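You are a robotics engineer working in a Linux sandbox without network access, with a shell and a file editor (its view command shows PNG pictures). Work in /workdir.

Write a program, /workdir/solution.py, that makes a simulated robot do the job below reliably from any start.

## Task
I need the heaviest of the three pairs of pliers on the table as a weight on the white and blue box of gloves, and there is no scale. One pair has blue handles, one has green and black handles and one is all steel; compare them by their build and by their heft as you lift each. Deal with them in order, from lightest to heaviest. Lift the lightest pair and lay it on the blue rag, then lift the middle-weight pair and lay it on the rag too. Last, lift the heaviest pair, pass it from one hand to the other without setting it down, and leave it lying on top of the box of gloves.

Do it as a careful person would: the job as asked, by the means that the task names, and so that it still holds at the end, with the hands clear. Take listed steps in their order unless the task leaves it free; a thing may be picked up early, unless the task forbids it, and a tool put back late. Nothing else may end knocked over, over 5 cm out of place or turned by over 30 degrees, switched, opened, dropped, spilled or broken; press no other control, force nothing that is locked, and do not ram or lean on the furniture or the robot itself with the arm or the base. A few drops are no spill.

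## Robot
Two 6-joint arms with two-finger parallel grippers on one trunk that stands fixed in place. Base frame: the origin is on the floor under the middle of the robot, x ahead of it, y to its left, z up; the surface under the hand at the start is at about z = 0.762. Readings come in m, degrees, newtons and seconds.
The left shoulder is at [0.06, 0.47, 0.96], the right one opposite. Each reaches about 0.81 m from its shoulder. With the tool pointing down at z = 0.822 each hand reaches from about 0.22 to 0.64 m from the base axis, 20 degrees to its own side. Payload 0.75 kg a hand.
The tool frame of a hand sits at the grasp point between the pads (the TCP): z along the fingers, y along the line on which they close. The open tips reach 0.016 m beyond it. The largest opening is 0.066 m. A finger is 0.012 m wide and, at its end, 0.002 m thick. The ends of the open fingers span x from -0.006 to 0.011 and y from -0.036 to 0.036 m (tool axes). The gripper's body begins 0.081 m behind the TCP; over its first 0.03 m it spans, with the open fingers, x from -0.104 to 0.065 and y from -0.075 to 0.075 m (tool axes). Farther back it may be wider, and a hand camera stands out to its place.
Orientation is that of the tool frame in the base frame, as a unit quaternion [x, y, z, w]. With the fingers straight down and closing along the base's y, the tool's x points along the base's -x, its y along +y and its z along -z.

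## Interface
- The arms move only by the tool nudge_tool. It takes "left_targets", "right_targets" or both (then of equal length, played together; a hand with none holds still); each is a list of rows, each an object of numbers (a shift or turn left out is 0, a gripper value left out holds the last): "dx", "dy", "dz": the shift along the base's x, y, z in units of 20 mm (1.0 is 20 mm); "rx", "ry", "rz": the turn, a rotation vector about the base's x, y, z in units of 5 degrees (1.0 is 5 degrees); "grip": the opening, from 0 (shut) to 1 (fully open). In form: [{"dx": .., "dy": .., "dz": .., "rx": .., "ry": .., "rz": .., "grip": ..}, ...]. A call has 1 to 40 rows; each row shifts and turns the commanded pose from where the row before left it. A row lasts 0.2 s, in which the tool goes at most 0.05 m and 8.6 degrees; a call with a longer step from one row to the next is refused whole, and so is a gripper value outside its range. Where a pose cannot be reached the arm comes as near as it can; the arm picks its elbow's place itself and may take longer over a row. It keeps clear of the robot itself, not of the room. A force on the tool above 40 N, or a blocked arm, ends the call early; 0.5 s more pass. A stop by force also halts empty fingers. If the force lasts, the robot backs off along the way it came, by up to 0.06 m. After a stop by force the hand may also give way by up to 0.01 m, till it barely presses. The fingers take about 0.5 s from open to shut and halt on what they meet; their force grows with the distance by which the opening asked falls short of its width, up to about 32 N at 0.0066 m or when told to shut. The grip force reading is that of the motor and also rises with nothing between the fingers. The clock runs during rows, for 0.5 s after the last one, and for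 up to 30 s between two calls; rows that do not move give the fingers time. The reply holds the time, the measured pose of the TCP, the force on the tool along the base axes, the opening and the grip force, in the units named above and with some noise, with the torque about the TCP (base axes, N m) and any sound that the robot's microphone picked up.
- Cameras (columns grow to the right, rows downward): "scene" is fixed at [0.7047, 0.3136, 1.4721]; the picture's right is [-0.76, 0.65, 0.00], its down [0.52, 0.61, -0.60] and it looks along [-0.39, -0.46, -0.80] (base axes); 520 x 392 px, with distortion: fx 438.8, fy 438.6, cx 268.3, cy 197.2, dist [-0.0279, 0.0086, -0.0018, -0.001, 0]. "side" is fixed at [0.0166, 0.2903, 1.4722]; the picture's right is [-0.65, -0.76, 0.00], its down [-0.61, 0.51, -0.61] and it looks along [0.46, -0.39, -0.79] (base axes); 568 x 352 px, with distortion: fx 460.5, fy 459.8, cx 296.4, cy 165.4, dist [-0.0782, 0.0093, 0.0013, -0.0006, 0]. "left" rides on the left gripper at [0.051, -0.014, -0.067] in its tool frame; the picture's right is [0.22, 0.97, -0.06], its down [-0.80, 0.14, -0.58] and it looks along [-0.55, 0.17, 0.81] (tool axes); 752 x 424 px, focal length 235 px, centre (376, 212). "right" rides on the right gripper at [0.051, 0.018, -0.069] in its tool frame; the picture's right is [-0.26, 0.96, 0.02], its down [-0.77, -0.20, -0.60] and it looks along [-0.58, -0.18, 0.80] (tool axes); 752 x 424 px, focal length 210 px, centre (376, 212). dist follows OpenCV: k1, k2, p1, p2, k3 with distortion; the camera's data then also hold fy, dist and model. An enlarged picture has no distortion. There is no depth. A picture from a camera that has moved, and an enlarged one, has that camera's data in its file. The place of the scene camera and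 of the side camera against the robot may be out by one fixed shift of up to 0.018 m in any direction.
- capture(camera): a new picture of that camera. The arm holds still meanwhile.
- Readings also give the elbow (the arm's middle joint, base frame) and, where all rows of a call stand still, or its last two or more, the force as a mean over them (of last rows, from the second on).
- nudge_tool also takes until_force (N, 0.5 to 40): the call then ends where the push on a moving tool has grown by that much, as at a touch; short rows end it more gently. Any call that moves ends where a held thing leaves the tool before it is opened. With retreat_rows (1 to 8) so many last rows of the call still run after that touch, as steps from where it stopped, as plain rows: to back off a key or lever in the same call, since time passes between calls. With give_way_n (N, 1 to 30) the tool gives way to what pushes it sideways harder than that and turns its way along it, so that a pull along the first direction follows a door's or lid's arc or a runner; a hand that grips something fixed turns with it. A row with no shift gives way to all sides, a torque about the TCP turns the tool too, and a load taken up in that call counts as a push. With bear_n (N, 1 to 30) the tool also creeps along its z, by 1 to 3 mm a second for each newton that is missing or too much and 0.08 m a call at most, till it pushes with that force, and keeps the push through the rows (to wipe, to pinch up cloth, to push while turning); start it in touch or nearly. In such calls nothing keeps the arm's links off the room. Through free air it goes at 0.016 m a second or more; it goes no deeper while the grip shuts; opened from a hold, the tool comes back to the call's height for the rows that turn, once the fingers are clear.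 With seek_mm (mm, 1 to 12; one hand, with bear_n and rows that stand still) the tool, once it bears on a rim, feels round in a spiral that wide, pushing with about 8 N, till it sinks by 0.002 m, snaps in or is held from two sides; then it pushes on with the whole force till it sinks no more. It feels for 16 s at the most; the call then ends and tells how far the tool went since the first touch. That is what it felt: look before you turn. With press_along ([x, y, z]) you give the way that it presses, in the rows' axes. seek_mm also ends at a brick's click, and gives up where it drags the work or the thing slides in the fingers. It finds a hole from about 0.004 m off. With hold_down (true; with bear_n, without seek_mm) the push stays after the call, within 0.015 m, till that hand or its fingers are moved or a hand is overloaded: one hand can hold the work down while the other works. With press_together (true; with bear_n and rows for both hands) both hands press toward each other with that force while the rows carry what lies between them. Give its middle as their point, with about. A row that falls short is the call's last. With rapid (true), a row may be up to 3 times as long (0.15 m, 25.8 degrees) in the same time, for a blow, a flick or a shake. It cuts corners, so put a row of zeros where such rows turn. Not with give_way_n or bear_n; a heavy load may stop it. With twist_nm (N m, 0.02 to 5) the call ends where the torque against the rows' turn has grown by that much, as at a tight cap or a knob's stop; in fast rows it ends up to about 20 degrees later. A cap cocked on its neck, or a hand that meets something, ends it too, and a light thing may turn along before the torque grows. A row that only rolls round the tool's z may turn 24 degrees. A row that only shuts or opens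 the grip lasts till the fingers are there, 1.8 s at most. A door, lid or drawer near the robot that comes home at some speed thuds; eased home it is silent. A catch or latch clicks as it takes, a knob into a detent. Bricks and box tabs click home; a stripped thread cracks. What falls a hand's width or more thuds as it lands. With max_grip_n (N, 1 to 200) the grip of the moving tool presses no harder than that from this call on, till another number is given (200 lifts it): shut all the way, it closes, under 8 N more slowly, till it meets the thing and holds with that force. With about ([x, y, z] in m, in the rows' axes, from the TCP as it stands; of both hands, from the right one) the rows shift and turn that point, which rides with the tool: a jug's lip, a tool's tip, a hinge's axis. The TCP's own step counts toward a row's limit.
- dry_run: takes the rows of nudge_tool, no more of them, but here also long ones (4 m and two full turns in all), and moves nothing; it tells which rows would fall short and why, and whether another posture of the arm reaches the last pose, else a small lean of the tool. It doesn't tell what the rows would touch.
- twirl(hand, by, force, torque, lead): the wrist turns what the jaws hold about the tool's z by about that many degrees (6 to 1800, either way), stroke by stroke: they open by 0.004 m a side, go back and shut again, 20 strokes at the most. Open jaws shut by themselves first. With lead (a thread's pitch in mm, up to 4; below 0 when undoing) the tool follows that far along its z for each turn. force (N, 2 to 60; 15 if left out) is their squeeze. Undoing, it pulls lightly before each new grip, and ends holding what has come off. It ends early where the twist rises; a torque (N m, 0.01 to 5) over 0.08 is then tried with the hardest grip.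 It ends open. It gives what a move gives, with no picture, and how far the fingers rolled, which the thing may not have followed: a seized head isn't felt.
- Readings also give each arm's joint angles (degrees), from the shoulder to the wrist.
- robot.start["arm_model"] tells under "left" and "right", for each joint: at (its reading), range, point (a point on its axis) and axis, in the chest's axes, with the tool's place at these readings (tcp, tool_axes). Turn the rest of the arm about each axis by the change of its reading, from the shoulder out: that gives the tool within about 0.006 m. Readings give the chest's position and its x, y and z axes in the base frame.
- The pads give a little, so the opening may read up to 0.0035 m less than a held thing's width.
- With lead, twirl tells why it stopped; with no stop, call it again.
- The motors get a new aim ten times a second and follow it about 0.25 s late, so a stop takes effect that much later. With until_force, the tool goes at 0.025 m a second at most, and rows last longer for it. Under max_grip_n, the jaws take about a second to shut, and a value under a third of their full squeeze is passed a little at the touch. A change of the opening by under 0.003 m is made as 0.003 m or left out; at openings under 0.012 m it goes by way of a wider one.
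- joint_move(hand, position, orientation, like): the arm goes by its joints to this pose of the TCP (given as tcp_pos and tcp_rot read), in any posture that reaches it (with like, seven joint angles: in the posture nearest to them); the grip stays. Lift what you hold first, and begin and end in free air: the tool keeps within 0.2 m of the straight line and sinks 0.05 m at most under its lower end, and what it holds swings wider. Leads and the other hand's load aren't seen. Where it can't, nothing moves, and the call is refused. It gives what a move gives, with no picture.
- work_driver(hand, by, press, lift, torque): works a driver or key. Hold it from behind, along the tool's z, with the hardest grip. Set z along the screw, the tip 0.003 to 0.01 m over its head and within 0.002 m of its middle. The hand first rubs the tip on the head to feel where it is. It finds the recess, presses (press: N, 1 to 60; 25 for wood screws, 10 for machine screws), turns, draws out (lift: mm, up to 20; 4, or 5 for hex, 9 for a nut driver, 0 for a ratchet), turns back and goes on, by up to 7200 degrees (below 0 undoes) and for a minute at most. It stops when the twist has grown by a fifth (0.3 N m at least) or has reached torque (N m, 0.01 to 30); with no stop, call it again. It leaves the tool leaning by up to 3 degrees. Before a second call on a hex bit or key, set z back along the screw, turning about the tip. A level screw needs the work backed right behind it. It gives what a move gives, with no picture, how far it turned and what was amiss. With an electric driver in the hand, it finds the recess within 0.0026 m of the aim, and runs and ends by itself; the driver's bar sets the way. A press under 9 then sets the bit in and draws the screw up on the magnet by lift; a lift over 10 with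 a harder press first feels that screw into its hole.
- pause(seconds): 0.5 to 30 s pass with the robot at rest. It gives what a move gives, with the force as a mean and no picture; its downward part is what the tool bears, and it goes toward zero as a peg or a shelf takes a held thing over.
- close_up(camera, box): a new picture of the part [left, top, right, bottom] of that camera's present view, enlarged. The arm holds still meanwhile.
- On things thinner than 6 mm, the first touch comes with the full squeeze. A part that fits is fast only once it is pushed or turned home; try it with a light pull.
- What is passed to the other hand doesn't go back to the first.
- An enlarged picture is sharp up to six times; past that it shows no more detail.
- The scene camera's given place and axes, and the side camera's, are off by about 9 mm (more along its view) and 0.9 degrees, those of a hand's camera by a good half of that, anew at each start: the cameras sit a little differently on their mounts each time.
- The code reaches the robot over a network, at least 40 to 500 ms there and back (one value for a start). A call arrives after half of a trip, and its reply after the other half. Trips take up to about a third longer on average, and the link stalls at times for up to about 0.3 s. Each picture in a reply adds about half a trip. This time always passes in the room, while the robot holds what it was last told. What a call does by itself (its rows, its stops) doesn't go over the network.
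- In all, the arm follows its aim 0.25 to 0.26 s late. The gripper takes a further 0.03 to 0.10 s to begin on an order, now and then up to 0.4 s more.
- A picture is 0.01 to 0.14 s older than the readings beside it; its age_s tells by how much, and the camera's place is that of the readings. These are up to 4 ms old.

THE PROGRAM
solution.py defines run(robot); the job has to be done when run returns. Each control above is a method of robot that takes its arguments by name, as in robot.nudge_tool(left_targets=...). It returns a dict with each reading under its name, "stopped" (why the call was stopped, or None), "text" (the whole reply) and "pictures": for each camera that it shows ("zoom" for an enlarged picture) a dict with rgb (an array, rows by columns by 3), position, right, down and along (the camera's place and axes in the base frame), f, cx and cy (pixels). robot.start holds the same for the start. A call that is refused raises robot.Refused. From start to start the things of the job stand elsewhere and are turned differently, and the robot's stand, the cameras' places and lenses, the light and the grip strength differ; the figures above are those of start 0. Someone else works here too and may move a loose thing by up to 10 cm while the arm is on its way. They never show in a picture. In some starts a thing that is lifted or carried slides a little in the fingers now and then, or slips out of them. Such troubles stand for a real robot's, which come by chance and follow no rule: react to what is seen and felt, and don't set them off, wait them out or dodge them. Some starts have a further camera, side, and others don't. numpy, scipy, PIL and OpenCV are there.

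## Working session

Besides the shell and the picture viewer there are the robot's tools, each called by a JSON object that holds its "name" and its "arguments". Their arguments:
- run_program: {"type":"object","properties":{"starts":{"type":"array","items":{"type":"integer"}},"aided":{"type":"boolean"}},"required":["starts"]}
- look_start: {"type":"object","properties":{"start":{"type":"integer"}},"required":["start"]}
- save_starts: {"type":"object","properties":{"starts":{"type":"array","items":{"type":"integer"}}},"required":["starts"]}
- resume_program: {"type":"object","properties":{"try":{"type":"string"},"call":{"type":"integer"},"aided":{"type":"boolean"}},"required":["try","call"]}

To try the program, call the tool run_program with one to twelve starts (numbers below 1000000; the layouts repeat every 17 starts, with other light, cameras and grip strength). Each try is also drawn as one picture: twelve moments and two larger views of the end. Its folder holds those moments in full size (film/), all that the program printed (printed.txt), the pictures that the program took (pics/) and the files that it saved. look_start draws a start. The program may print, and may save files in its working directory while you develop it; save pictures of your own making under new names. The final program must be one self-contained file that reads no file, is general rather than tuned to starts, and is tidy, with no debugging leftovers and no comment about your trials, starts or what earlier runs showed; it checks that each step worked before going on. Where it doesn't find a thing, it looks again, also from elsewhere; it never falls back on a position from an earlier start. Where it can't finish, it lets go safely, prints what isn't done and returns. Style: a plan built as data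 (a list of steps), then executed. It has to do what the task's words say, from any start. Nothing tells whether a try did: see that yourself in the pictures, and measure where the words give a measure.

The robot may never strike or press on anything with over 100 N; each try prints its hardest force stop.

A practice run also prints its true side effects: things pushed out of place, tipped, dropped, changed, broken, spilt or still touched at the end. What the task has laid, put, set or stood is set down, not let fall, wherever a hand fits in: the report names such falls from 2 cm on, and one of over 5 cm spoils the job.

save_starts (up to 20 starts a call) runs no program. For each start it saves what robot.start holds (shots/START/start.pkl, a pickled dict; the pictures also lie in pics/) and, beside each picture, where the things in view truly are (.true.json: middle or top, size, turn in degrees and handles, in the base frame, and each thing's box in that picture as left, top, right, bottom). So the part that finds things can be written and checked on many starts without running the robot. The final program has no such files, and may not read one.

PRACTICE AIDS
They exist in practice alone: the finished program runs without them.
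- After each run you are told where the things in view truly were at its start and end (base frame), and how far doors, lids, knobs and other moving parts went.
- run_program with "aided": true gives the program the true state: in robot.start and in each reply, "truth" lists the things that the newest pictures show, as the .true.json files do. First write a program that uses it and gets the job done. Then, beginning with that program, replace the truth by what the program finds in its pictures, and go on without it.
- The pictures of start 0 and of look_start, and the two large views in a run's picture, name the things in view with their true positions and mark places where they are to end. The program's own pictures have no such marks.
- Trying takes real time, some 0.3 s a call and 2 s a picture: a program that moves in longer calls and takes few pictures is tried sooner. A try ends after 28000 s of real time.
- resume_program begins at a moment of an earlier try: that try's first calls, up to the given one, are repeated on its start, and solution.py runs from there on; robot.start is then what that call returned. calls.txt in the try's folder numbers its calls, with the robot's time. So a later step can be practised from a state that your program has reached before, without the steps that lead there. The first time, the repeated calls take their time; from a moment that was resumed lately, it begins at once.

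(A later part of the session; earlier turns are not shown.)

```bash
            raise Trouble(f"no hand can take the {name} where they are to go")
        print(f"Shifting the {name} on the table, to where the next hand can reach them.")
        self.pick(choice[0], name, choice[1])
        self.set_down(choice[0], spots)
        self.confirm(choice[0], name)

    def lift(self, rank, support):
        """Lifts pliers with a hand that can lay them on the support."""
        name, world = self.order[rank], self.world
        arms = [self.taker] if self.taker and rank == HEAVIEST else self.arms
        for last_chance in (len(arms) == 1, True):
            if self.holder:
                return
            self.locate(name, support)
            choice = choose_take(arms, world, name, spots_on(support, world.things[name], world, name))
            if choice:
                return self.pick(choice[0], name, choice[1])
            if last_chance:
                raise Trouble(f"no hand can take the {name} to the {support}")
            self.bring_within_reach(name, [min(arms, key=lambda arm: length(arm.linkage.shoulder - world.things[support].middle))])

    def lift_to_pass(self, rank, support):
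        """Lifts pliers with a hand whose partner can take them over and lay them on the support."""
        name = self.order[rank]
        for last_chance in (False, True):
            if self.holder:
                return
            self.locate(name, support)
            choice, givers = choose_take_to_pass(self.arms, self.world, name, support)
            if choice:
                return self.pick(choice[0], name, choice[1])
            if last_chance:
                raise Trouble(f"no hand can take the {name} so as to pass them on")
            self.bring_within_reach(name, givers)

    def hand_over(self, rank, support):
        """One hand holds the pliers up by a handle; the other takes the other handle from behind."""
        if self.taker:
            return
        self.lift_to_pass(rank, support)
        name, world, giver = self.order[rank], self.world, self.holder
        taker = self.other(giver)
        self.review_load(giver)
        giver.load.hinge = 0.0
        options = second_grips(taker, giver.load, world, name, support)
        cost, pose, grip = choose_meeting(giver, giver.load, giver.hold.half, taker, options, world)
        if cost == np.inf:
            self.set_down(giver, spots_on_table(self.bare_table(), giver.load, world, name, self.arms))
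            raise Trouble("the hands could not meet with this grip")
        print('   meeting', round(cost, 2), pose[:3, 3], pose[:3, 2], describe(grip))  # DEV
        self.park(taker)
        self.go(giver, pose)
        self.review_load(giver)
        taker.grip(FULL_OPENING)
        seen = self.close_in(taker, giver.load.from_behind().moved(giver.pose), grip.pose, tip=4 * DEG)
        if not seen or taker.leeway(seen.pose @ grip.pose) < -6 * DEG:
            world.failed_grips.append(grip.entry)
            raise Trouble(f"the {taker.side} hand did not see the {name} within its reach")
        taker.grip(grip.opening)
        taker.settle(seen.pose @ grip.pose @ shift(z=-0.027), within=3 * MM, tries=6, pace=0.3)
        taker.settle(seen.pose @ grip.pose, within=2.5 * MM, tries=4, pace=0.3)
        self.clasp(taker, seen, grip)
        self.taker, giver.load, giver.engaged, taker.engaged = taker, None, True, False
        giver.grip(giver.opening + 14 * MM)
        giver.back_off(HOVER)

    def lay(self, rank, support):
        """Lays the pliers on the support and sees that they stay there."""
        self.lift(rank, support)
        name, world, arm = self.order[rank], self.world, self.holder
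        self.locate(support)
        pose = self.place_for(arm, spots_on(support, arm.load, world, name))
        self.park(self.other(arm))
        self.go(arm, pose @ shift(z=-HOVER))
        self.review_load(arm)
        self.release(arm, self.approach(arm, support, inverse(world.things[support].pose) @ pose))
        self.confirm(arm, name, support)
        if not world.rests_on(name, support):
            raise Trouble(f"the {name} did not come to lie on the {support}")

    def finish(self, *supports):
        """Takes the hands away and checks that each pair still lies on its support."""
        for arm in self.arms:
            self.park(arm)
        self.world.doubt(*self.order, *supports)
        self.locate(*self.order, *supports)
        for rank, support in enumerate(supports):
            if not self.world.rests_on(self.order[rank], support):
                self.lay(rank, support)
                raise Trouble(f"the {self.order[rank]} had to be laid on the {support} again")

    def recover(self):
        """After a mishap: sees what the hands still hold, and draws back those that are close to something."""
        for arm in self.arms:
            with suppress(Trouble):
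                arm.send([{}])
            if arm.lost_at is not None:
                self.world.doubt(*PLIERS)
                self.world.missing[self.carried], arm.lost_at = arm.lost_at, None
        for arm in self.arms:
            if arm.engaged:
                if not arm.load:
                    arm.grip(arm.opening + 14 * MM)
                arm.back_off(0.06)

    def give_up(self):
        """Lays down what a hand still holds and takes the hands clear, as far as that can be done."""
        with suppress(Trouble):
            self.recover()
        with suppress(Trouble):
            if arm := self.holder:
                self.set_down(arm, spots_on_table(self.bare_table(), arm.load, self.world, self.carried, [arm]))
        for arm in self.arms:
            with suppress(Trouble):
                self.park(arm)


LIGHTEST, MIDDLE, HEAVIEST = range(3)
ATTEMPTS = 6
PLAN = [
    ("find the things", Job.survey),
    ("compare the pliers by their build", Job.rank),
    ("lift the lightest pliers", Job.lift, LIGHTEST, RAG),
    ("lay the lightest pliers on the rag", Job.lay, LIGHTEST, RAG),
    ("lift the middle-weight pliers", Job.lift, MIDDLE, RAG),
    ("lay the middle-weight pliers on the rag", Job.lay, MIDDLE, RAG),
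    ("lift the heaviest pliers", Job.lift_to_pass, HEAVIEST, BOX),
    ("pass the heaviest pliers to the other hand", Job.hand_over, HEAVIEST, BOX),
    ("lay the heaviest pliers on the box of gloves", Job.lay, HEAVIEST, BOX),
    ("take the hands clear and check the result", Job.finish, RAG, RAG, BOX),
]


def run(robot):
    job = Job(robot)
    for number, (text, action, *arguments) in enumerate(PLAN):
        for attempt in range(ATTEMPTS):
            try:
                if attempt:
                    job.recover()
                action(job, *arguments)
                print(f"Done: {text}.")
                break
            except Trouble as trouble:
                print(f"While trying to {text}: {trouble}.")
        else:
            job.give_up()
            print("Not done:", "; ".join(step[0] for step in PLAN[number:]) + ".")
            return
E
python3 - <<'E'
from ed import *
sub(0,'from dataclasses import dataclass, field, replace\nfrom itertools import product','from contextlib import suppress\nfrom dataclasses import dataclass, field, replace\nfrom itertools import islice, product')
sub(2,'''def true_lean(''','''def rough_rag(view, table):
    """The middle of the rag by its colour alone, or None."""
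    rays = view.rays(np.argwhere(cloth_mask(view))[::7, ::-1])
    if len(rays) < 20 or rays[:, 2].max() > -0.1:
        return None
    points = view.eye + rays * (table - view.eye[2]) / rays[:, 2:]
    middle, sides, _ = cv2.minAreaRect(points[:, :2].astype(np.float32))
    return (*middle, table) if 0.06 < min(sides) and 0.11 < max(sides) < 0.26 and 0.2 < middle[0] < 0.8 else None


def true_lean(''')
sub(2,'''for *_, on_rag in pairs) < 2:
        return None''','''for *_, on_rag in pairs) < 2:
        raise Trouble(f"the {RAG} did not show in enough views")''')
sub(4,'''    def find_bystanders''','''    def find(self, name, view, centre):
        """A thing in a view of the table around the centre; pliers may also lie on the box."""
        found = [find_on_plane(name, [view], centre, 0.25)]
        if name in PLIERS and self.homes:
            box = self.things[BOX]
            on_box = find_on_plane(name, [view], box.middle, 0.13)
            if on_box and (abs(carry(inverse(box.pose), on_box.middle[None])[0, :2]) < HALF_SIDES[BOX]).all():
                return on_box
        return found[0]

    def find_bystanders''')
sub(4,'''        found = [find_on_plane(name, [view], centre, 0.25)]
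        if name in PLIERS''','''        if name in PLIERS''')
sub(4,'        return found[0]\n','        return find_on_plane(name, [view], centre, 0.25)\n')
sub(3,'''    def grip(self, opening):
        self.send(''','''    def grip(self, opening):
        if opening == 0 or abs(min(opening, FULL_OPENING) - self.opening) > 1 * MM:
            self.send(''')
E
cat > t7.py <<'E'
exec(open('off.py').read())
_p=print
for s in range(17):
    w,arms,T=true_world(s);t=time.time();o=[]
    print=lambda *a,**k:o.append(' '.join(map(str,a[2:])))
    for n in (BLUE,GREEN):
        sp=spots_on(RAG,w.things[n],w,n);a,g=choose_take(arms,w,n,sp);c,h=best_spot(a,g.pose,g.width,sp,w,n)
        w.things[n].pose=h@inverse(g.pose)
    t1=time.time();b,gv=choose_take_to_pass(arms,w,STEEL,BOX);m=''
    if b:
        tk=arms[1-arms.index(b[0])];load=replace(w.things[STEEL],pose=inverse(b[1].pose))
        c,p,g=choose_meeting(b[0],load,b[1].half,tk,second_grips(tk,load,w,STEEL,BOX),w);m=(round(float(c),1),p[:3,3],describe(g))
    _p(s,[x.split()[0] for x in o[:2]],o[2],m,'%.1f %.1f'%(t1-t,time.time()-t1))
E
python3 t7.py; ./build.sh
```

```text
0 ['0.08', '2.7'] 2.45 ('left', 'at 18,18 lean -30 cant 0 half 1 spare 24 camx -0.6') (2.0, array([0.45, 0.03, 0.93]), 'at 20,21 lean -12 cant 0 half 1 spare 20 camx -0.8') 0.6 9.4
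1 ['0.32', '0.52'] 3.49 ('left', 'at 19,-20 lean -37 cant 0 half -1 spare 24 camx -0.6') (1.9, array([ 0.39, -0.  ,  1.  ]), 'at 24,-24 lean -12 cant 0 half -1 spare 20 camx -0.7') 0.5 8.6
2 ['0.01', '2.33'] inf None  0.7 4.6
3 ['0.53', '0.04'] 3.52 ('left', 'at 23,24 lean -37 cant 0 half 1 spare 24 camx -0.6') (1.9, array([ 0.47, -0.  ,  0.93]), 'at 19,20 lean -22 cant 0 half 1 spare 20 camx -0.7') 0.5 10.0
4 ['0.01', '1.22'] inf None  0.6 5.6
5 ['0.46', '0.04'] 2.14 ('left', 'at 18,18 lean -22 cant 0 half 1 spare 24 camx -0.7') (2.0, array([0.36, 0.07, 0.95]), 'at 20,21 lean -12 cant 0 half 1 spare 20 camx -0.8') 0.6 12.4
6 ['0.06', '4.44'] 2.56 ('left', 'at 20,-20 lean -30 cant 0 half -1 spare 24 camx -0.7') (2.1, array([ 0.44, -0.  ,  0.95]), 'at 18,-18 lean -12 cant 0 half -1 spare 20 camx -0.7') 0.5 6.0
7 ['0.02', '0.04'] 6.5 ('left', 'at 19,19 lean 12 cant 18 half 1 spare 24 camx 0.7') (2.3, array([0.44, 0.02, 0.97]), 'at 20,21 lean -12 cant 0 half 1 spare 20 camx -0.8') 0.6 10.5
8 ['0.01', '0.04'] 4.34 ('left', 'at 23,24 lean -37 cant 0 half 1 spare 24 camx -0.6') (1.8, array([0.43, 0.06, 0.92]), 'at 19,20 lean -22 cant 0 half 1 spare 20 camx -0.7') 0.6 12.4
9 ['0.05', '0.04'] 2.8 ('left', 'at 17,18 lean -37 cant 0 half 1 spare 24 camx -0.6') (2.0, array([0.41, 0.03, 0.91]), 'at 20,21 lean -12 cant 0 half 1 spare 20 camx -0.8') 0.6 8.2
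10 ['0.04', '0.29'] inf None  0.6 5.8
11 ['0.21', '0.22'] 2.96 ('left', 'at 17,18 lean -37 cant 0 half 1 spare 24 camx -0.6') (2.0, array([0.48, 0.02, 0.92]), 'at 20,21 lean -12 cant 0 half 1 spare 20 camx -0.8') 0.6 10.9
12 ['5.72', '1.5'] 5.28 ('left', 'at 18,18 lean -30 cant 18 half 1 spare 24 camx -0.6') (2.2, array([0.47, 0.01, 0.93]), 'at 20,21 lean -12 cant 0 half 1 spare 20 camx -0.8') 0.6 11.3
13 ['0.01', '0.05'] inf None  0.6 2.6
14 ['0.2', '0.26'] 6.02 ('right', 'at 25,-25 lean 37 cant 0 half -1 spare 24 camx 0.6') (2.3, array([0.45, 0.03, 0.94]), 'at 16,-16 lean -30 cant 0 half -1 spare 20 camx -0.6') 0.5 8.0
15 ['0.08', '0.19'] 2.95 ('left', 'at 20,-21 lean 22 cant 0 half -1 spare 24 camx 0.7') (1.9, array([0.41, 0.02, 0.96]), 'at 18,-18 lean -12 cant 0 half -1 spare 20 camx -0.7') 0.6 12.4
16 ['0.01', '0.75'] inf None  0.7 6.2
1828 solution.py
```

```bash
cd /workdir && ls && wc -l src/* && cat src/p0_head.py src/p1_shapes.py
```

```text
an1.py
an2.py
an3.py
an4.py
an5.py
an6.py
build.sh
dev_tail.py
ed.py
exp1.py
exp2.py
fingerfit.py
lib0.py
lk.py
mont.py
off.py
pics
runs
shots
solution.py
src
start0
summ.py
summ2.py
t1.py
t10.py
t11.py
t2.py
t3.py
t4.py
t5.py
t6.py
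t7.py
t8.py
t9.py
tr.py
v
   88 src/p0_head.py
  219 src/p1_shapes.py
  425 src/p2_vision.py
  219 src/p3_arm.py
  211 src/p4_world.py
  208 src/p5_choice.py
  419 src/p6_job.py
 1789 total
"""Sorts three pairs of pliers by weight: two go on the rag, the heaviest on the box of gloves.

The job is the list PLAN at the end of this file. Above it, in this order: the looks of the
things, seeing, the arms, the choice of grasps and paths, and the steps that the plan names.
Lengths are in metres and angles in radians, except in the drawings of the things (mm).
Poses are 4 x 4 matrices in the base frame.
"""
from contextlib import suppress
from dataclasses import dataclass, field, replace
from itertools import islice, product

import cv2
import numpy as np
from scipy import fft, ndimage
from scipy.optimize import least_squares
from scipy.spatial.transform import Rotation

MM = 0.001
DEG = np.pi / 180
UP = np.array([0.0, 0.0, 1.0])


class Trouble(Exception):
    """A step did not work out."""


# ---------------------------------------------------------------- poses

def shift(x=0.0, y=0.0, z=0.0):
    """A translation, or a stack of them for arrays."""
    offset = np.stack(np.broadcast_arrays(x, y, z), -1)
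    pose = np.tile(np.eye(4), offset.shape[:-1] + (1, 1))
    pose[..., :3, 3] = offset
    return pose


def turn(axis, angle):
    """A rotation about "x", "y" or "z", or a stack of them for an array of angles."""
    i, j = {"x": (1, 2), "y": (2, 0), "z": (0, 1)}[axis]
    pose = np.tile(np.eye(4), np.shape(angle) + (1, 1))
    pose[..., i, i] = pose[..., j, j] = np.cos(angle)
    pose[..., j, i] = np.sin(angle)
    pose[..., i, j] = -np.sin(angle)
    return pose


def inverse(pose):
    return np.linalg.inv(pose)


def carry(pose, points):
    """Points given in the frame of a pose (or of each of a stack), in the outer frame."""
    return points @ np.swapaxes(pose[..., :3, :3], -1, -2) + pose[..., None, :3, 3]


def nudged(pose, step):
    """The pose shifted by step[:3] and turned about its own origin by the vector step[3:]."""
    new = pose.copy()
    new[:3, 3] += step[:3]
    new[:3, :3] = Rotation.from_rotvec(step[3:]).as_matrix() @ pose[:3, :3]
    return new


def step_between(start, goal):
    """The step for which nudged(start, step) is the goal."""
    spin = Rotation.from_matrix(goal[:3, :3] @ start[:3, :3].T).as_rotvec()
    return np.r_[goal[:3, 3] - start[:3, 3], spin]


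def heading(pose):
    return np.arctan2(pose[..., 1, 0], pose[..., 0, 0])


def length(vectors):
    return np.linalg.norm(vectors, axis=-1)


def unit(vectors):
    return vectors / length(vectors)[..., None]


def ramp(value, zero, one):
    return np.clip((value - zero) / (one - zero), 0, 1)


DOWN = turn("y", np.pi)


# ---------------------------------------------------------------- what the things look like

def along(path, spacing):
    """Evenly spaced points on a polyline, and its direction at each."""
    path = np.asarray(path, float)
    legs = np.diff(path, axis=0)
    ends = np.r_[0, np.cumsum(length(legs[:, :3]))]
    count = max(1, round(ends[-1] / spacing))
    marks = (np.arange(count) + 0.5) * ends[-1] / count
    points = np.stack([np.interp(marks, ends, column) for column in path.T], -1)
    return points, unit(legs[np.searchsorted(ends, marks) - 1, :3])


def level_with(z, path):
    return np.c_[np.asarray(path, float), np.full(len(path), z)]


def circle(x, y, radius):
    angles = np.linspace(0, 2 * np.pi, 25)
    return np.c_[x + radius * np.cos(angles), y + radius * np.sin(angles)]


def rectangle(x, y):
    return [(x, y), (-x, y), (-x, -y), (x, -y), (x, y)]


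class Shape:
    """A drawing of a thing: samples on its edges and colours, and balls that fill its body.

    Pliers have the pivot at the origin, the handles towards +x and the lower face at z = 0.
    "half" (+1 or -1) tells with which of their two halves a part swings.
    """

    def __init__(self, level, thickness, spacing, hinge=(0, 0)):
        self.level = level * MM
        self.thickness = thickness * MM
        self.spacing = spacing
        self.hinge = np.array(hinge) * DEG
        self.points = np.zeros((0, 3))
        self.tangents = np.zeros((0, 3))
        self.halves = np.zeros(0)
        self.cues = np.zeros(0, str)
        self.weights = {}
        self.balls = np.zeros((0, 4))
        self.ball_halves = np.zeros(0)
        self.holds = []

    def draw(self, cue, path, half=0):
        """Adds samples. A cue is "edge", "foot" (a lower edge, drawn anticlockwise, that shows
        only from its own side), a colour, or "no " and a colour."""
        sparse = 1 if cue in ("edge", "foot") else 1.5
        points, tangents = along(path, self.spacing * sparse)
        self.points = np.r_[self.points, points * MM]
        self.tangents = np.r_[self.tangents, tangents]
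        self.halves = np.r_[self.halves, np.full(len(points), half)]
        self.cues = np.r_[self.cues, np.full(len(points), cue)]

    def fill(self, path, half):
        """Adds balls along a polyline of (x, y, radius)."""
        path = np.insert(np.asarray(path, float), 2, self.thickness / MM / 2, axis=1)
        balls = along(path, path[:, 3].mean() * 1.5)[0]
        self.balls = np.r_[self.balls, balls * MM]
        self.ball_halves = np.r_[self.ball_halves, np.full(len(balls), half)]

    @property
    def radius(self):
        return length(self.points[:, :2]).max()


@dataclass
class Hold:
    """A place to grip a pair of pliers: the fingers close across the way that it points."""
    x: float
    y: float
    way: float
    width: float
    half: int
    cost: float


def small_pliers(grip, jaw, colour, stripe=None):
    """Pliers with round handles; grip lists (x, y, radius) along one, jaw outlines one jaw."""
    grip, jaw = np.array(grip, float), np.array(jaw, float)
    radius = grip[:, 2].max()
    shape = Shape(level=radius, thickness=2 * radius, spacing=2.5, hinge=(0, 32))
    for half in (1, -1):
        def line(out, z=radius):
            return level_with(z, np.c_[grip[:, 0], half * (grip[:, 1] + out * grip[:, 2])])

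        x, y, r = grip[-1]
        end = [(x, y + r), (x + r, y + r / 3), (x + r, y - r / 3), (x, y - r)]
        shape.draw("edge", line(1), half)
        shape.draw("edge", line(-1), half)
        shape.draw("edge", level_with(radius, np.multiply(end, (1, half))), half)
        shape.draw("edge", [line(1)[0], line(-1)[0]], half)
        shape.draw("edge", level_with(radius, jaw * (1, -half)), half)
        shape.draw(colour, line(-0.15 if stripe else 0), half)
        shape.draw("no " + colour, line(2.2, 0), half)
        shape.draw("no " + colour, [(x + r + 4, half * (y - 5), 0), (x + r + 4, half * (y + 5), 0)], half)
        if stripe:
            shape.draw(stripe, line(0.72, 1.4 * radius), half)
            shape.draw("no navy", line(0), half)
        shape.fill(np.r_[[(4, 2, 3)], grip] * (1, half, 1), half)
        shape.fill([(jaw[0, 0], 0, 1.5), (-15, -half * 2.5, 3.5), (4, -half * 2.5, 4)], half)
    for x, cost in ((0, 3.0), (18, 0.6), (24, 0.1), (30, 0.0), (37, 0.5), (45, 1.5)):
        width = 2 * np.interp(x, np.r_[0, grip[:, 0]], np.r_[jaw[:, 1].max(), grip[:, 1] + grip[:, 2]])
        shape.holds.append(Hold(x * MM, 0, 0, width * MM, 0, cost))
    shape.holds += [Hold(36 * MM, half * grip[:, 1].max() * MM, 0, 2 * radius * MM, half, 2.2) for half in (1, -1)]
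    if stripe:
        shape.weights = {"edge": 0.55, colour: 0.15, "no " + colour: -0.1, stripe: 0.4, "no navy": -0.35}
    else:
        shape.weights = {"edge": 0.5, colour: 0.52, "no " + colour: -0.45}
    return shape


def multitool(face):
    """The steel pliers, wide open, with the slotted face up (+1) or the plain one (-1).
    They balance in the fingers where a handle is held near its root."""
    shape = Shape(level=16, thickness=16, spacing=3, hinge=(-42, 0))
    halves = {
        1: dict(outline=[(4, 10.5), (7, 7), (15, 7), (27.5, 17.5), (39.5, 29), (57.5, 39), (76, 45.5), (82, 51),
                         (80.5, 59), (70, 64), (52.5, 55), (37.5, 44.5), (23.5, 32), (12.5, 22), (4.5, 17), (4, 10.5)],
                slots=[[(23.5, 25.5), (37.5, 38.5)], [(42, 41.5), (53.5, 47.5)], [(57.5, 49), (66.5, 52.5)]],
                screws=[(9, 12, 4.2), (21, 19, 2.2), (75, 54, 4.2)],
                jaw=[(-11, -4), (-22.5, -12.5), (-38.5, -22), (-14.5, -17.5), (-3, -11)],
                spine=[(7, 11, 7), (38, 37, 6.5), (56.5, 47.5, 7.5), (78, 55.5, 9)],
                holds=[(20, 20, 43, 13.5, 0), (26, 26, 44, 13.5, 0.5), (33, 32.5, 42, 14, 1.3),
                       (48, 43, 30, 15.5, 3), (68, 52.5, 24, 19, 5)]),
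        -1: dict(outline=[(5, -16.5), (7, -22), (15, -25.5), (32, -38.5), (52.5, -52.5), (76.5, -62.5),
                          (85.5, -56.5), (86.5, -48.5), (82.5, -44.5), (69, -40.5), (51.5, -34.5), (33, -22.5),
                          (14, -7.5), (7, -10), (5, -16.5)],
                 slots=[[(27, -27.5), (40, -36.5)], [(43.5, -40), (54.5, -45.5)], [(59, -48), (68.5, -51.5)]],
                 screws=[(10.5, -15, 4.2), (23, -23, 2.2), (80, -52, 4.2)],
                 jaw=[(-11, 4), (-22.5, 9.5), (-40.5, 14.5), (-20, 15.5), (-5, 10.5)],
                 spine=[(8, -13.5, 8), (41, -36.5, 8), (60.5, -47, 9), (83, -53.5, 9.5)],
                 holds=[(22, -22.3, -38, 15, 0), (28, -27, -38, 15, 0.5), (35, -32.3, -35, 16, 1.3),
                        (50, -42, -30, 17, 3), (70, -50.5, -20, 19, 5)])}
    for side, part in halves.items():
        half, mirror = side * face, (1, face)
        outline = np.multiply(part["outline"], mirror)[::face]
        spine = np.multiply(part["spine"], (1, face, 1))
        shape.draw("edge", level_with(15, outline), half)
        shape.draw("foot", level_with(1, outline), half)
        shape.draw("edge", level_with(8, np.multiply(part["jaw"], mirror)), half)
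        if face == 1:
            for slot, rim in product(part["slots"], (-1.1, 1.1)):
                shape.draw("edge", level_with(15.5, np.add(slot, (0, rim))), half)
            for screw in part["screws"]:
                shape.draw("edge", level_with(16, circle(*screw)), half)
        for colour in ("blue", "orange"):
            shape.draw("no " + colour, level_with(16, spine[:, :2]), half)
        shape.fill(spine, half)
        shape.fill(np.multiply([(3, -2 * side, 8), (*part["jaw"][2], 2)], (1, face, 1)), half)
        for x, y, way, width, cost in part["holds"]:
            shape.holds.append(Hold(x * MM, y * face * MM, way * face * DEG, width * MM, half, cost))
    shape.weights = {"edge": 1.2 if face == 1 else 0.95, "foot": 0.2, "no blue": -0.5, "no orange": -1.0}
    return shape


def glove_box():
    shape = Shape(level=66, thickness=66, spacing=6)
    for y in (60, 56, -35, -37):
        shape.draw("edge", level_with(66, [(-104, y), (104, y)]))
    shape.draw("edge", level_with(66, [(-107, 56), (-107, -59), (107, -59), (107, 56)]))
    for x, y in ((104, 58), (105, -36), (84, -9), (84, -1), (10, 22)):
        shape.draw("blue", level_with(66, [(-x, y), (x, y)]))
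    for side in (1, -1):
        blank = [(0, -26), (98, -26), (98, 48), (50, 48), (50, 32), (85, 32), (85, 14), (22, 14), (22, 30)]
        shape.draw("no blue", level_with(66, np.multiply(blank, (side, 1))))
        shape.draw("no dark", level_with(66, np.multiply(blank, (side, 1))))
    shape.weights = {"edge": 0.85, "blue": 0.7, "no blue": -1.0, "no dark": -1.0}
    return shape


def rag():
    shape = Shape(level=5, thickness=5, spacing=8)
    shape.draw("edge", level_with(5, rectangle(80, 80)))
    for size in (76, 70, 35):
        shape.draw("teal", level_with(5, rectangle(size, size)))
    for size in (84, 90):
        shape.draw("no teal", level_with(5, rectangle(size, size)))
    shape.weights = {"edge": 0.2, "teal": 1.0, "no teal": -1.0}
    return shape


def open_fingers():
    """The edges of the open fingers that their own camera sees, from the point between the tips."""
    shape = Shape(level=0, thickness=0, spacing=1.5)
    shape.draw("edge", [(12.3, -46.1, -33.5), (5.7, -32.9, -1.9)])
    shape.draw("edge", [(3.1, -33, -0.5), (-4.6, -32.7, -1.3), (-20, -36.7, -45.8)])
    shape.draw("edge", [(12, 47.7, -33.5), (5.7, 34, -2.2)])
    shape.draw("edge", [(6, 32.5, -1.8), (-4.6, 32.6, -1.4), (-19.9, 36.7, -45.7)])
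    for side in (1, -1):
        shape.draw("dark", np.multiply([(9, 46, -33), (1, 35, -3), (-14, 38, -40)], (1, side, 1)))
        shape.draw("no dark", np.multiply([(15, 46, -33), (10, 31, 0), (-6, 30, 0), (-20, 33, -40)], (1, side, 1)))
    shape.weights = {"edge": 1.0, "dark": 0.5, "no dark": -0.5}
    return shape


BLUE, GREEN, STEEL = "blue-handled pliers", "green-and-black pliers", "all-steel pliers"
RAG, BOX, TABLE = "blue rag", "box of gloves", "table"
PLIERS = (BLUE, GREEN, STEEL)
SHAPES = {
    BLUE: [small_pliers([(14.5, 5.8, 3.2), (22, 8, 3.6), (31, 9.5, 3.9), (42, 9.8, 3.9), (65.5, 9.2, 3.4)],
                        [(-29.5, 0), (-29, 1.5), (-18, 5), (-5, 6), (0, 6), (5, 3.5)], "navy")],
    GREEN: [small_pliers([(14.3, 7.3, 4), (22, 9, 4.4), (32, 10.5, 4.6), (43, 11, 4.6), (70.5, 10.3, 4.1)],
                         [(-32, 0), (-31.5, 1.7), (-18, 6), (-5, 7.3), (0, 7.4), (6, 4.5)], "dark", "green")],
    STEEL: [multitool(1), multitool(-1)],
    RAG: [rag()],
    BOX: [glove_box()],
}
FINGERS = open_fingers()


def faces_of(shape):
    """The drawings of the same thing: this one first, then that of its other face if it differs."""
    return sorted(next(shapes for shapes in SHAPES.values() if shape in shapes), key=lambda face: face is not shape)
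```

```bash
cd /workdir && cat src/p2_vision.py
```

```text
# ---------------------------------------------------------------- seeing

GOOD_MATCH, CLEAR_MATCH = 0.66, 0.95


def blur(image, sigma):
    return cv2.GaussianBlur(image, (0, 0), sigma)


def sample(image, u, v):
    return cv2.remap(image, u.astype(np.float32), v.astype(np.float32), cv2.INTER_LINEAR)


def edge_field(image):
    """Edge strength against the surroundings, as a vector at twice the edge's angle."""
    soft = blur(np.sqrt(image + 0.03), 0.7)
    gx, gy = cv2.Scharr(soft, -1, 1, 0) / 32, cv2.Scharr(soft, -1, 0, 1) / 32
    xx, yy, xy = (gx * gx).mean(2), (gy * gy).mean(2), (gx * gy).mean(2)
    scale = np.sqrt((xx + yy + 1e-8) * (blur(xx + yy, 2.0) + 0.012 ** 2))
    return np.dstack([(yy - xx) / scale, -2 * xy / scale])


def colour_map(image, colour):
    """How much each pixel has the colour, 0 to 1, in a picture where the table is (1, 1, 1)."""
    r, g, b = np.moveaxis(blur(image, 0.8), -1, 0)
    blueness = (b - r) / (b + r + 0.15)
    cyan = (g - r) / np.maximum(b - r, 0.03)
    yellow = (g - b) / np.maximum(r - b, 0.03)
    recipes = {
        "dark": lambda: ramp((r + g + b) / 3, 0.6, 0.35),
        "blue": lambda: ramp(blueness, 0.04, 0.16),
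        "navy": lambda: ramp(blueness, 0.1, 0.22) * ramp(cyan, 0.48, 0.3),
        "teal": lambda: ramp(blueness, 0.03, 0.1) * ramp(cyan, 0.25, 0.42) * ramp(r, 0.8, 0.65),
        "green": lambda: ramp((g - np.maximum(r, b)) / (g + 0.15), 0.05, 0.16),
        "orange": lambda: ramp(-blueness, 0.25, 0.4) * ramp(yellow, 0.74, 0.66) * ramp(yellow, 0.1, 0.2),
        "yellow": lambda: ramp(-blueness, 0.12, 0.22) * ramp(yellow, 0.55, 0.68) * ramp(yellow, 1.3, 1.1),
    }
    return recipes[colour]().astype(np.float32)


class View:
    """A picture with its camera: x of the pose is the picture's right, y its down."""

    def __init__(self, picture, pose=None):
        self.lens = np.array([[picture["f"], 0, picture["cx"] - 0.5],
                              [0, picture.get("fy", picture["f"]), picture["cy"] - 0.5], [0, 0, 1]])
        self.pose = camera_pose(picture) if pose is None else pose
        rgb = np.asarray(picture["rgb"], np.float32)
        self.clear = np.ones(rgb.shape[:2], np.float32)
        if picture.get("dist") is not None:
            rgb = cv2.undistort(rgb, self.lens, np.asarray(picture["dist"], float))
        pixels = rgb[::4, ::4].reshape(-1, 3)
        palest = np.argsort(pixels.min(1))[int(0.85 * len(pixels)):int(0.97 * len(pixels))]
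        self.image = rgb / np.maximum(pixels[palest].mean(0), 1)
        self.maps = {}

    @property
    def eye(self):
        return self.pose[:3, 3]

    def project(self, points):
        """Pixel columns and rows of points; those behind the camera land far outside."""
        seen = (points - self.eye) @ (self.pose[:3, :3] @ self.lens.T)
        depth = np.maximum(seen[..., 2], 1e-4)
        return np.where(seen[..., 2] > 1e-4, seen[..., 0] / depth, -1e4), seen[..., 1] / depth

    def rays(self, pixels):
        return np.c_[pixels, np.ones(len(pixels))] @ inverse(self.lens).T @ self.pose[:3, :3].T

    def hide_hull(self, corners):
        """Marks what a convex body close to the camera covers."""
        local = carry(inverse(self.pose), corners)
        local[:, 2] = np.maximum(local[:, 2], 3 * MM)
        pixels = ((local / local[:, 2:]) @ self.lens.T)[:, :2]
        hull = cv2.convexHull(pixels.astype(np.int32))
        cv2.fillConvexPoly(self.clear, hull, 0)
        cv2.polylines(self.clear, [hull], True, 0, 8)

    def hide_balls(self, balls):
        depths = (balls[:, :3] - self.eye) @ self.pose[:3, 2]
        for u, v, radius, depth in zip(*self.project(balls[:, :3]), balls[:, 3], depths):
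            if depth > 2 * radius:
                cv2.circle(self.clear, (int(u), int(v)), int(1.3 * radius * self.lens[0, 0] / depth) + 4, 0, -1)

    def map(self, cue, smear=0):
        """The edge field or a colour's map, blurred by so many pixels."""
        if (cue, smear) not in self.maps:
            if smear:
                found = blur(self.map(cue), smear) * (np.hypot(1, smear / 2) ** 0.7 if cue == "edge" else 1)
            elif cue == "edge":
                found = edge_field(self.image) * self.clear[..., None]
            else:
                found = colour_map(self.image, cue) * self.clear
            self.maps[cue, smear] = found.astype(np.float32)
        return self.maps[cue, smear]


def camera_pose(picture):
    pose = np.eye(4)
    pose[:3] = np.c_[picture["right"], picture["down"], picture["along"], picture["position"]]
    return pose


class FixedCamera:
    """A camera that overlooks the table; its given place is corrected by a thing that a hand has seen."""

    def __init__(self, robot, name):
        self.robot, self.name = robot, name
        self.correction = shift()
        self.first = View(robot.start["pictures"][name])

    def whole_view(self):
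        picture = self.robot.capture(camera=self.name)["pictures"][self.name]
        return View(picture, self.correction @ camera_pose(picture))

    def view_of(self, centre, radius):
        """An enlarged view of a patch of the table, or None if it lies outside the picture."""
        rim = carry(inverse(self.correction), level_with(centre[2], circle(*centre[:2], radius)))
        pixels = np.clip(np.transpose(self.first.project(rim)), 0, self.first.clear.shape[::-1]).astype(int)
        if np.ptp(pixels, axis=0).min() < 50:
            return None
        box = [*pixels.min(0).tolist(), *pixels.max(0).tolist()]
        picture = self.robot.close_up(camera=self.name, box=box)["pictures"]["zoom"]
        return View(picture, self.correction @ camera_pose(picture))

    def align(self, name, known):
        view = self.view_of(known.middle, 0.18)
        seen = view and find_on_plane(name, [view], known.pose[:3, 3], 0.08)
        if seen:
            eye = known.middle + (view.eye - seen.middle) * np.sqrt(known.size / seen.size)
            self.correction = shift(*(eye - view.eye)) @ self.correction
        print('   align', self.name, self.correction[:3, 3] / MM)  # DEV
        return bool(seen)


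def base_cue(cue):
    return "edge" if cue == "foot" else cue.removeprefix("no ")


def swung(points, halves, hinge):
    """Points of pliers whose handles have moved apart by the angle hinge (or by each of many)."""
    flat = (points[:, 0] + 1j * points[:, 1]) * np.exp(0.5j * np.multiply.outer(hinge, halves))
    return np.stack([flat.real, flat.imag, np.broadcast_to(points[:, 2], flat.shape)], -1)


@dataclass
class Sighting:
    """Where a thing is, how well its drawing matches there and how much of it showed."""
    shape: Shape
    pose: np.ndarray
    size: float = 1.0
    hinge: float = 0.0
    match: float = 0.0
    shown: float = 0.0

    def balls(self):
        """The balls that fill it, in its own frame."""
        balls = self.shape.balls
        return np.c_[swung(balls, self.shape.ball_halves, self.hinge), balls[:, 3]] * self.size

    def balls_in_place(self):
        return placed(self.pose, self.balls())

    def own_middle(self):
        """The middle of its bulk, in its own frame."""
        balls = self.balls()
        if not len(balls):
            return UP * self.shape.level * self.size
        return np.average(balls[:, :3], 0, balls[:, 3] ** 3)

    @property
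    def middle(self):
        return carry(self.pose, self.own_middle()[None])[0]

    @property
    def thickness(self):
        return self.shape.thickness * self.size

    def moved(self, by):
        return replace(self, pose=by @ self.pose)

    def from_behind(self):
        """The same pliers, described by the drawing of their other face."""
        return replace(self, shape=faces_of(self.shape)[-1],
                       pose=self.pose @ shift(z=self.thickness) @ turn("x", np.pi))


def placed(pose, balls):
    centres = carry(pose, balls[..., :3])
    return np.concatenate([centres, np.broadcast_to(balls[..., 3:], centres.shape[:-1] + (1,))], -1)


def matches(shape, views, poses, sizes, hinges, smear=0.0):
    """How well the drawing matches the views at each pose, and the share of it that they show."""
    points = carry(poses, swung(shape.points, shape.halves, hinges) * sizes[:, None, None])
    tangents = swung(shape.tangents, shape.halves, hinges) @ np.swapaxes(poses[:, :3, :3], 1, 2)
    total, shown = np.zeros(len(poses)), np.zeros(len(poses))
    for cue, weight in shape.weights.items():
        spots, ways = points[:, shape.cues == cue], tangents[:, shape.cues == cue]
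        found, seen, most = 0, 1e-6, 0
        for view in views:
            distance = length(spots[0].mean(0) - view.eye)
            pixels = smear * view.lens[0, 0] / distance
            u, v = view.project(spots)
            values = sample(view.map(base_cue(cue), 2 ** round(np.log2(pixels)) if pixels > 0.8 else 0), u, v)
            if base_cue(cue) == "edge":
                du, dv = np.subtract(view.project(spots + ways * MM), (u, v))
                values = (values[..., 0] * (du * du - dv * dv) + values[..., 1] * 2 * du * dv)
                values /= du * du + dv * dv + 1e-9
            if cue == "foot":
                outward = np.cross(ways, poses[:, None, :3, 2])
                values *= 2 * (((view.eye - spots) * outward).sum(-1) > 0)
            share = sample(view.clear, u, v).mean(1)
            found = found + values.mean(1) / distance ** 2
            seen = seen + share / distance ** 2
            most = np.maximum(most, share)
        total += weight * found / seen * np.sqrt(np.minimum(1, most / 0.2))
        shown += most * spots.shape[1] / points.shape[1]
    return total, shown


def refine(start, views, slide=5 * MM, spin=4 * DEG, rise=0.0, tip=0.0, grow=0.0, swing=0.0, rounds=12):
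    """The best match near a sighting. The arguments tell about how far each part may be off."""
    random = np.random.default_rng(0)
    doubt = np.array([slide, slide, rise, tip, tip, spin, grow, swing])
    centre = start.own_middle()
    sight = start.pose[:3, :3].T @ (np.mean([view.eye for view in views], 0) - start.middle)
    slant = sight[:2] / sight[2] if sight[2] > 0.4 * length(sight) else np.zeros(2)

    def varied(steps):
        x, y, z, about_x, about_y, about_z, larger, wider = (steps * doubt).T
        sizes = np.exp(larger)
        poses = (start.pose @ shift(centre[0] + x + z * slant[0], centre[1] + y + z * slant[1], z)
                 @ turn("x", about_x) @ turn("y", about_y) @ turn("z", about_z)
                 @ shift(-centre[0] * sizes, -centre[1] * sizes))
        return poses, start.size * sizes, np.clip(start.hinge + wider, *start.shape.hinge)

    mean, spread = np.zeros(8), np.eye(8)
    for _ in range(rounds):
        steps = np.r_[[mean], random.multivariate_normal(mean, spread, 140)]
        smear = 0.4 * slide * np.sqrt(np.linalg.eigvalsh(spread[:2, :2])[0])
        scores = matches(start.shape, views, *varied(steps), smear)[0] - 0.003 * (steps ** 2).sum(1)
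        best = steps[np.argsort(-scores)[:18]]
        spread = 0.3 * spread + 0.7 * np.cov(best.T) + 0.3 * np.outer(best.mean(0) - mean, best.mean(0) - mean)
        mean = best.mean(0)
    result = varied(mean[None])
    return Sighting(start.shape, *(column[0] for column in (*result, *matches(start.shape, views, *result))))


def search(like, views, frame, reach, ways, hinges, count):
    """Likely places of a thing on the plane z = 0 of a frame, up to reach from its origin."""
    shape = like.shape
    cell = (2 if len(shape.balls) else 3) * MM
    rim = int(shape.radius * like.size / cell) + 4
    side = fft.next_fast_len(2 * (int(reach / cell) + rim), True)
    marks = (np.arange(side) - side // 2) * cell
    x, y = np.meshgrid(marks, marks)
    plane = carry(frame, np.dstack([x, y, np.full_like(x, shape.level * like.size)]))
    colours = sorted({base_cue(cue) for cue in shape.weights} - {"edge"})
    layers, cover = np.zeros((side, side, 2 + len(colours)), np.float32), 1e-3
    for view in views:
        u, v = view.project(plane)
        top = sample(view.image, u, v)
        weight = cv2.erode(sample(view.clear, u, v), np.ones((5, 5))) / length(plane - view.eye) ** 4
        layers += np.dstack([edge_field(top)] + [colour_map(top, c) for c in colours]) * weight[..., None]
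        cover = cover + weight
    spectrum = fft.rfft2(blur(layers / cover[..., None].astype(np.float32), 0.9), axes=(0, 1))

    trials = list(product(ways, hinges))
    best, which = np.full((side, side), -9.0), np.zeros((side, side), int)
    for index, (way, hinge) in enumerate(trials):
        points = carry(turn("z", way), swung(shape.points, shape.halves, hinge)) * like.size
        tx, ty, _ = carry(turn("z", way), swung(shape.tangents, shape.halves, hinge)).T
        columns, rows = np.rint(points[:, :2] / cell).astype(int).T
        stamp = np.zeros_like(layers)
        for cue, weight in shape.weights.items():
            mine = shape.cues == cue
            if cue == "edge":
                values = {0: (tx * tx - ty * ty)[mine], 1: (2 * tx * ty)[mine]}
            else:
                values = {} if cue == "foot" else {2 + colours.index(base_cue(cue)): 1.0}
            for layer, value in values.items():
                np.add.at(stamp, (rows[mine], columns[mine], layer), value * weight / mine.sum())
        score = fft.irfft2((spectrum * fft.rfft2(stamp, axes=(0, 1)).conj()).sum(2), (side, side))
        which[score > best] = index
        best = np.maximum(best, score)
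    best[np.maximum(abs(x), abs(y)) > reach] = -9
    peaks = np.argwhere((best == ndimage.maximum_filter(best, 7)) & (best > -9))
    found = []
    for row, column in sorted(peaks, key=lambda peak: -best[tuple(peak)])[:count]:
        way, hinge = trials[which[row, column]]
        pose = frame @ shift(marks[column], marks[row]) @ turn("z", way)
        found.append(Sighting(shape, pose, like.size, hinge, best[row, column]))
    return found


def surest(sightings, least_shown):
    """The best of the sightings, if any is good enough to be believed."""
    print('   cands', [(round(float(s.match), 2), round(float(s.shown), 2)) for s in sightings])  # DEV
    good = [one for one in sightings if one.match > GOOD_MATCH and one.shown > least_shown]
    return max(good, key=lambda one: one.match * np.sqrt(one.shown), default=None)


def find_on_plane(name, views, centre, reach):
    """A thing that lies at the height of the centre and up to reach from it, turned any way; or None."""
    ways = np.arange(0, 90 if name == RAG else 360, 8 if name in PLIERS else 6) * DEG
    limits = SHAPES[name][0].hinge
    for hinges in ([0.0], limits.sum() * np.array([0.25, 0.5, 0.75, 1]))[:1 + limits.any()]:
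        guesses = [guess for shape in SHAPES[name]
                   for guess in search(Sighting(shape, shift()), views, shift(*centre), reach, ways, hinges, 3)]
        found = surest([refine(guess, views, grow=0.025, swing=3 * DEG * any(hinges)) for guess in guesses], 0.7)
        if found:
            return found
    return None


def find_near(like, view, tip=0.0):
    """A thing within a few centimetres of where it is expected, seen from close by; or None."""
    def polished(guess):
        for share in (1, 0.4):
            guess = refine(guess, [view], slide=4 * MM * share, spin=4 * DEG * share, rise=5 * MM * share,
                           tip=tip, swing=4 * DEG)
        return guess

    unmoved = polished(like)
    if unmoved.match > CLEAR_MATCH and unmoved.shown > 0.15:
        return unmoved
    ways = np.arange(-18, 19, 6) * DEG
    hinges = np.unique([like.hinge, *like.shape.hinge])
    guesses = []
    for face in faces_of(like.shape):
        some = [guess for z in np.arange(-36, 37, 9) * MM
                for guess in search(replace(like, shape=face), [view], like.pose @ shift(z=z), 0.05, ways, hinges, 1)]
        guesses += sorted(some, key=lambda guess: -guess.match)[:3]
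    best = surest([unmoved, *map(polished, guesses)], 0.15)
    return unmoved if best and unmoved.match > best.match - 0.04 else best


def find_in_hand(like, view, hand):
    """Pliers that may have slid, tipped or swung shut in the fingers of the hand with the camera; or None."""
    slide, tip, hinge = np.array(list(product(
        np.arange(-15, 16, 3) * MM, np.arange(-60, 61, 4) * DEG, np.linspace(*like.shape.hinge, 7)))).T
    pads = hand @ shift(z=-like.thickness / 2)
    poses = pads @ turn("y", tip) @ inverse(pads) @ like.pose
    poses[:, :3, 3] += np.outer(slide, unit(np.cross(hand[:3, 1], like.pose[:3, 2])))
    match, shown = matches(like.shape, [view], poses, np.full(len(poses), like.size), hinge, smear=1.5 * MM)
    guesses = [like] + [replace(like, pose=poses[i], hinge=hinge[i]) for i in np.argsort(-match * np.sqrt(shown))[:4]]
    return surest([refine(guess, [view], slide=3 * MM, spin=3 * DEG, rise=3 * MM, tip=3 * DEG, swing=4 * DEG, rounds=18)
                   for guess in guesses], 0.3)


def common_spots(first, second, level):
    """Pixels in two views that show the same spots, and whether each spot is on the rag."""
    def texture(view):
        grey = blur(np.sqrt(view.image.mean(2)), 0.9)
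        return np.clip(128 + 900 * (grey - blur(grey, 6)), 0, 255).astype(np.uint8)

    through_plane = np.eye(3) + np.outer(first.eye - second.eye, UP) / (level - first.eye[2])
    warp = second.lens @ second.pose[:3, :3].T @ through_plane @ first.pose[:3, :3] @ inverse(first.lens)
    size, flags = first.clear.shape[::-1], cv2.WARP_INVERSE_MAP | cv2.INTER_LINEAR
    here, there = texture(first), cv2.warpPerspective(texture(second), warp, size, flags=flags)
    both = (first.clear * cv2.warpPerspective(second.clear, warp, size, flags=flags) > 0.99).astype(np.uint8)
    both = cv2.erode(both, np.ones((21, 21)), borderValue=0)
    cloth = cv2.erode(cloth_mask(first), np.ones((13, 13)))
    spots = [cv2.goodFeaturesToTrack(here, 150, 0.02, 6, mask=mask, blockSize=7)
             for mask in (both * cloth, both * (1 - cloth))]
    if spots[0] is None:
        return np.zeros((0, 2)), np.zeros((0, 2)), np.zeros(0, bool)
    spots = np.concatenate([some for some in spots if some is not None])
    moved, went, _ = cv2.calcOpticalFlowPyrLK(here, there, spots, None, winSize=(17, 17), maxLevel=2)
    back, came, _ = cv2.calcOpticalFlowPyrLK(there, here, moved, None, winSize=(17, 17), maxLevel=2)
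    good = (went & came)[:, 0].astype(bool) & (length(back - spots)[:, 0] < 0.4)
    spots, moved = spots[good, 0], cv2.perspectiveTransform(moved, warp)[good, 0]
    return spots, moved, cloth[spots[:, 1].astype(int), spots[:, 0].astype(int)] > 0


def cloth_mask(view):
    """The largest mottled blue patch of a picture that is ringed by the white table."""
    blue = (view.map("teal", 2) > 0.5).astype(np.uint8)
    blue = cv2.morphologyEx(ndimage.binary_fill_holes(blue).astype(np.uint8), cv2.MORPH_OPEN, np.ones((9, 9)))
    labels, count = ndimage.label(blue)
    pale = (view.image.min(2) > 0.7) & (view.clear > 0)

    def merit(label):
        patch = (labels == label).astype(np.uint8)
        ring = (cv2.dilate(patch, np.ones((25, 25))) > cv2.dilate(patch, np.ones((11, 11)))) & (view.clear > 0)
        return np.sqrt(patch.sum()) * (pale[ring].sum() / (ring.sum() + 1)) ** 3

    return (labels == max(range(1, count + 1), key=merit, default=-1)).astype(np.uint8)


def rough_rag(view, table):
    """The middle of the rag by its colour alone, or None."""
    rays = view.rays(np.argwhere(cloth_mask(view))[::7, ::-1])
    if len(rays) < 20 or rays[:, 2].max() > -0.1:
        return None
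    points = view.eye + rays * (table - view.eye[2]) / rays[:, 2:]
    middle, sides, _ = cv2.minAreaRect(points[:, :2].astype(np.float32))
    return (*middle, table) if 0.06 < min(sides) and 0.11 < max(sides) < 0.26 and 0.2 < middle[0] < 0.8 else None


def true_lean(views, level):
    """From views of the rag by one hand: the turn that its readings miss, and the rag's height."""
    pairs = [(i, j, *common_spots(views[i], views[j], level))
             for i in range(len(views)) for j in range(i + 1, len(views))]
    if sum(on_rag.sum() >= 12 for *_, on_rag in pairs) < 2:
        raise Trouble(f"the {RAG} did not show in enough views")

    def misfit(guess):
        wobble = guess[4:].reshape(-1, 6) * np.repeat([0.4 * MM, 0.1 * DEG], 3)
        turns = Rotation.from_rotvec(guess[:3] * DEG + wobble[:, 3:]).as_matrix()
        eyes = [view.eye + small[:3] for view, small in zip(views, wobble)]
        errors = []
        for i, j, here, there, on_rag in pairs:
            a, b = unit(views[i].rays(here)) @ turns[i].T, unit(views[j].rays(there)) @ turns[j].T
            spots = eyes[i] + a[on_rag] * (level + guess[3] * MM - eyes[i][2]) / a[on_rag, 2:]
            errors += [(unit(spots - eyes[j]) - b[on_rag]).ravel(),
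                       (unit(np.cross(a, eyes[j] - eyes[i])) * b).sum(1)[~on_rag]]
        errors = np.concatenate(errors) * views[0].lens[0, 0] / 0.4
        return np.r_[np.sign(errors) * np.sqrt(np.log1p(errors ** 2)), guess[:3] / 4, guess[3] / 20, guess[4:]]

    best = least_squares(misfit, np.zeros(4 + 6 * len(views)), diff_step=None, max_nfev=60).x
    return best[:3] * DEG, level + best[3] * MM
```

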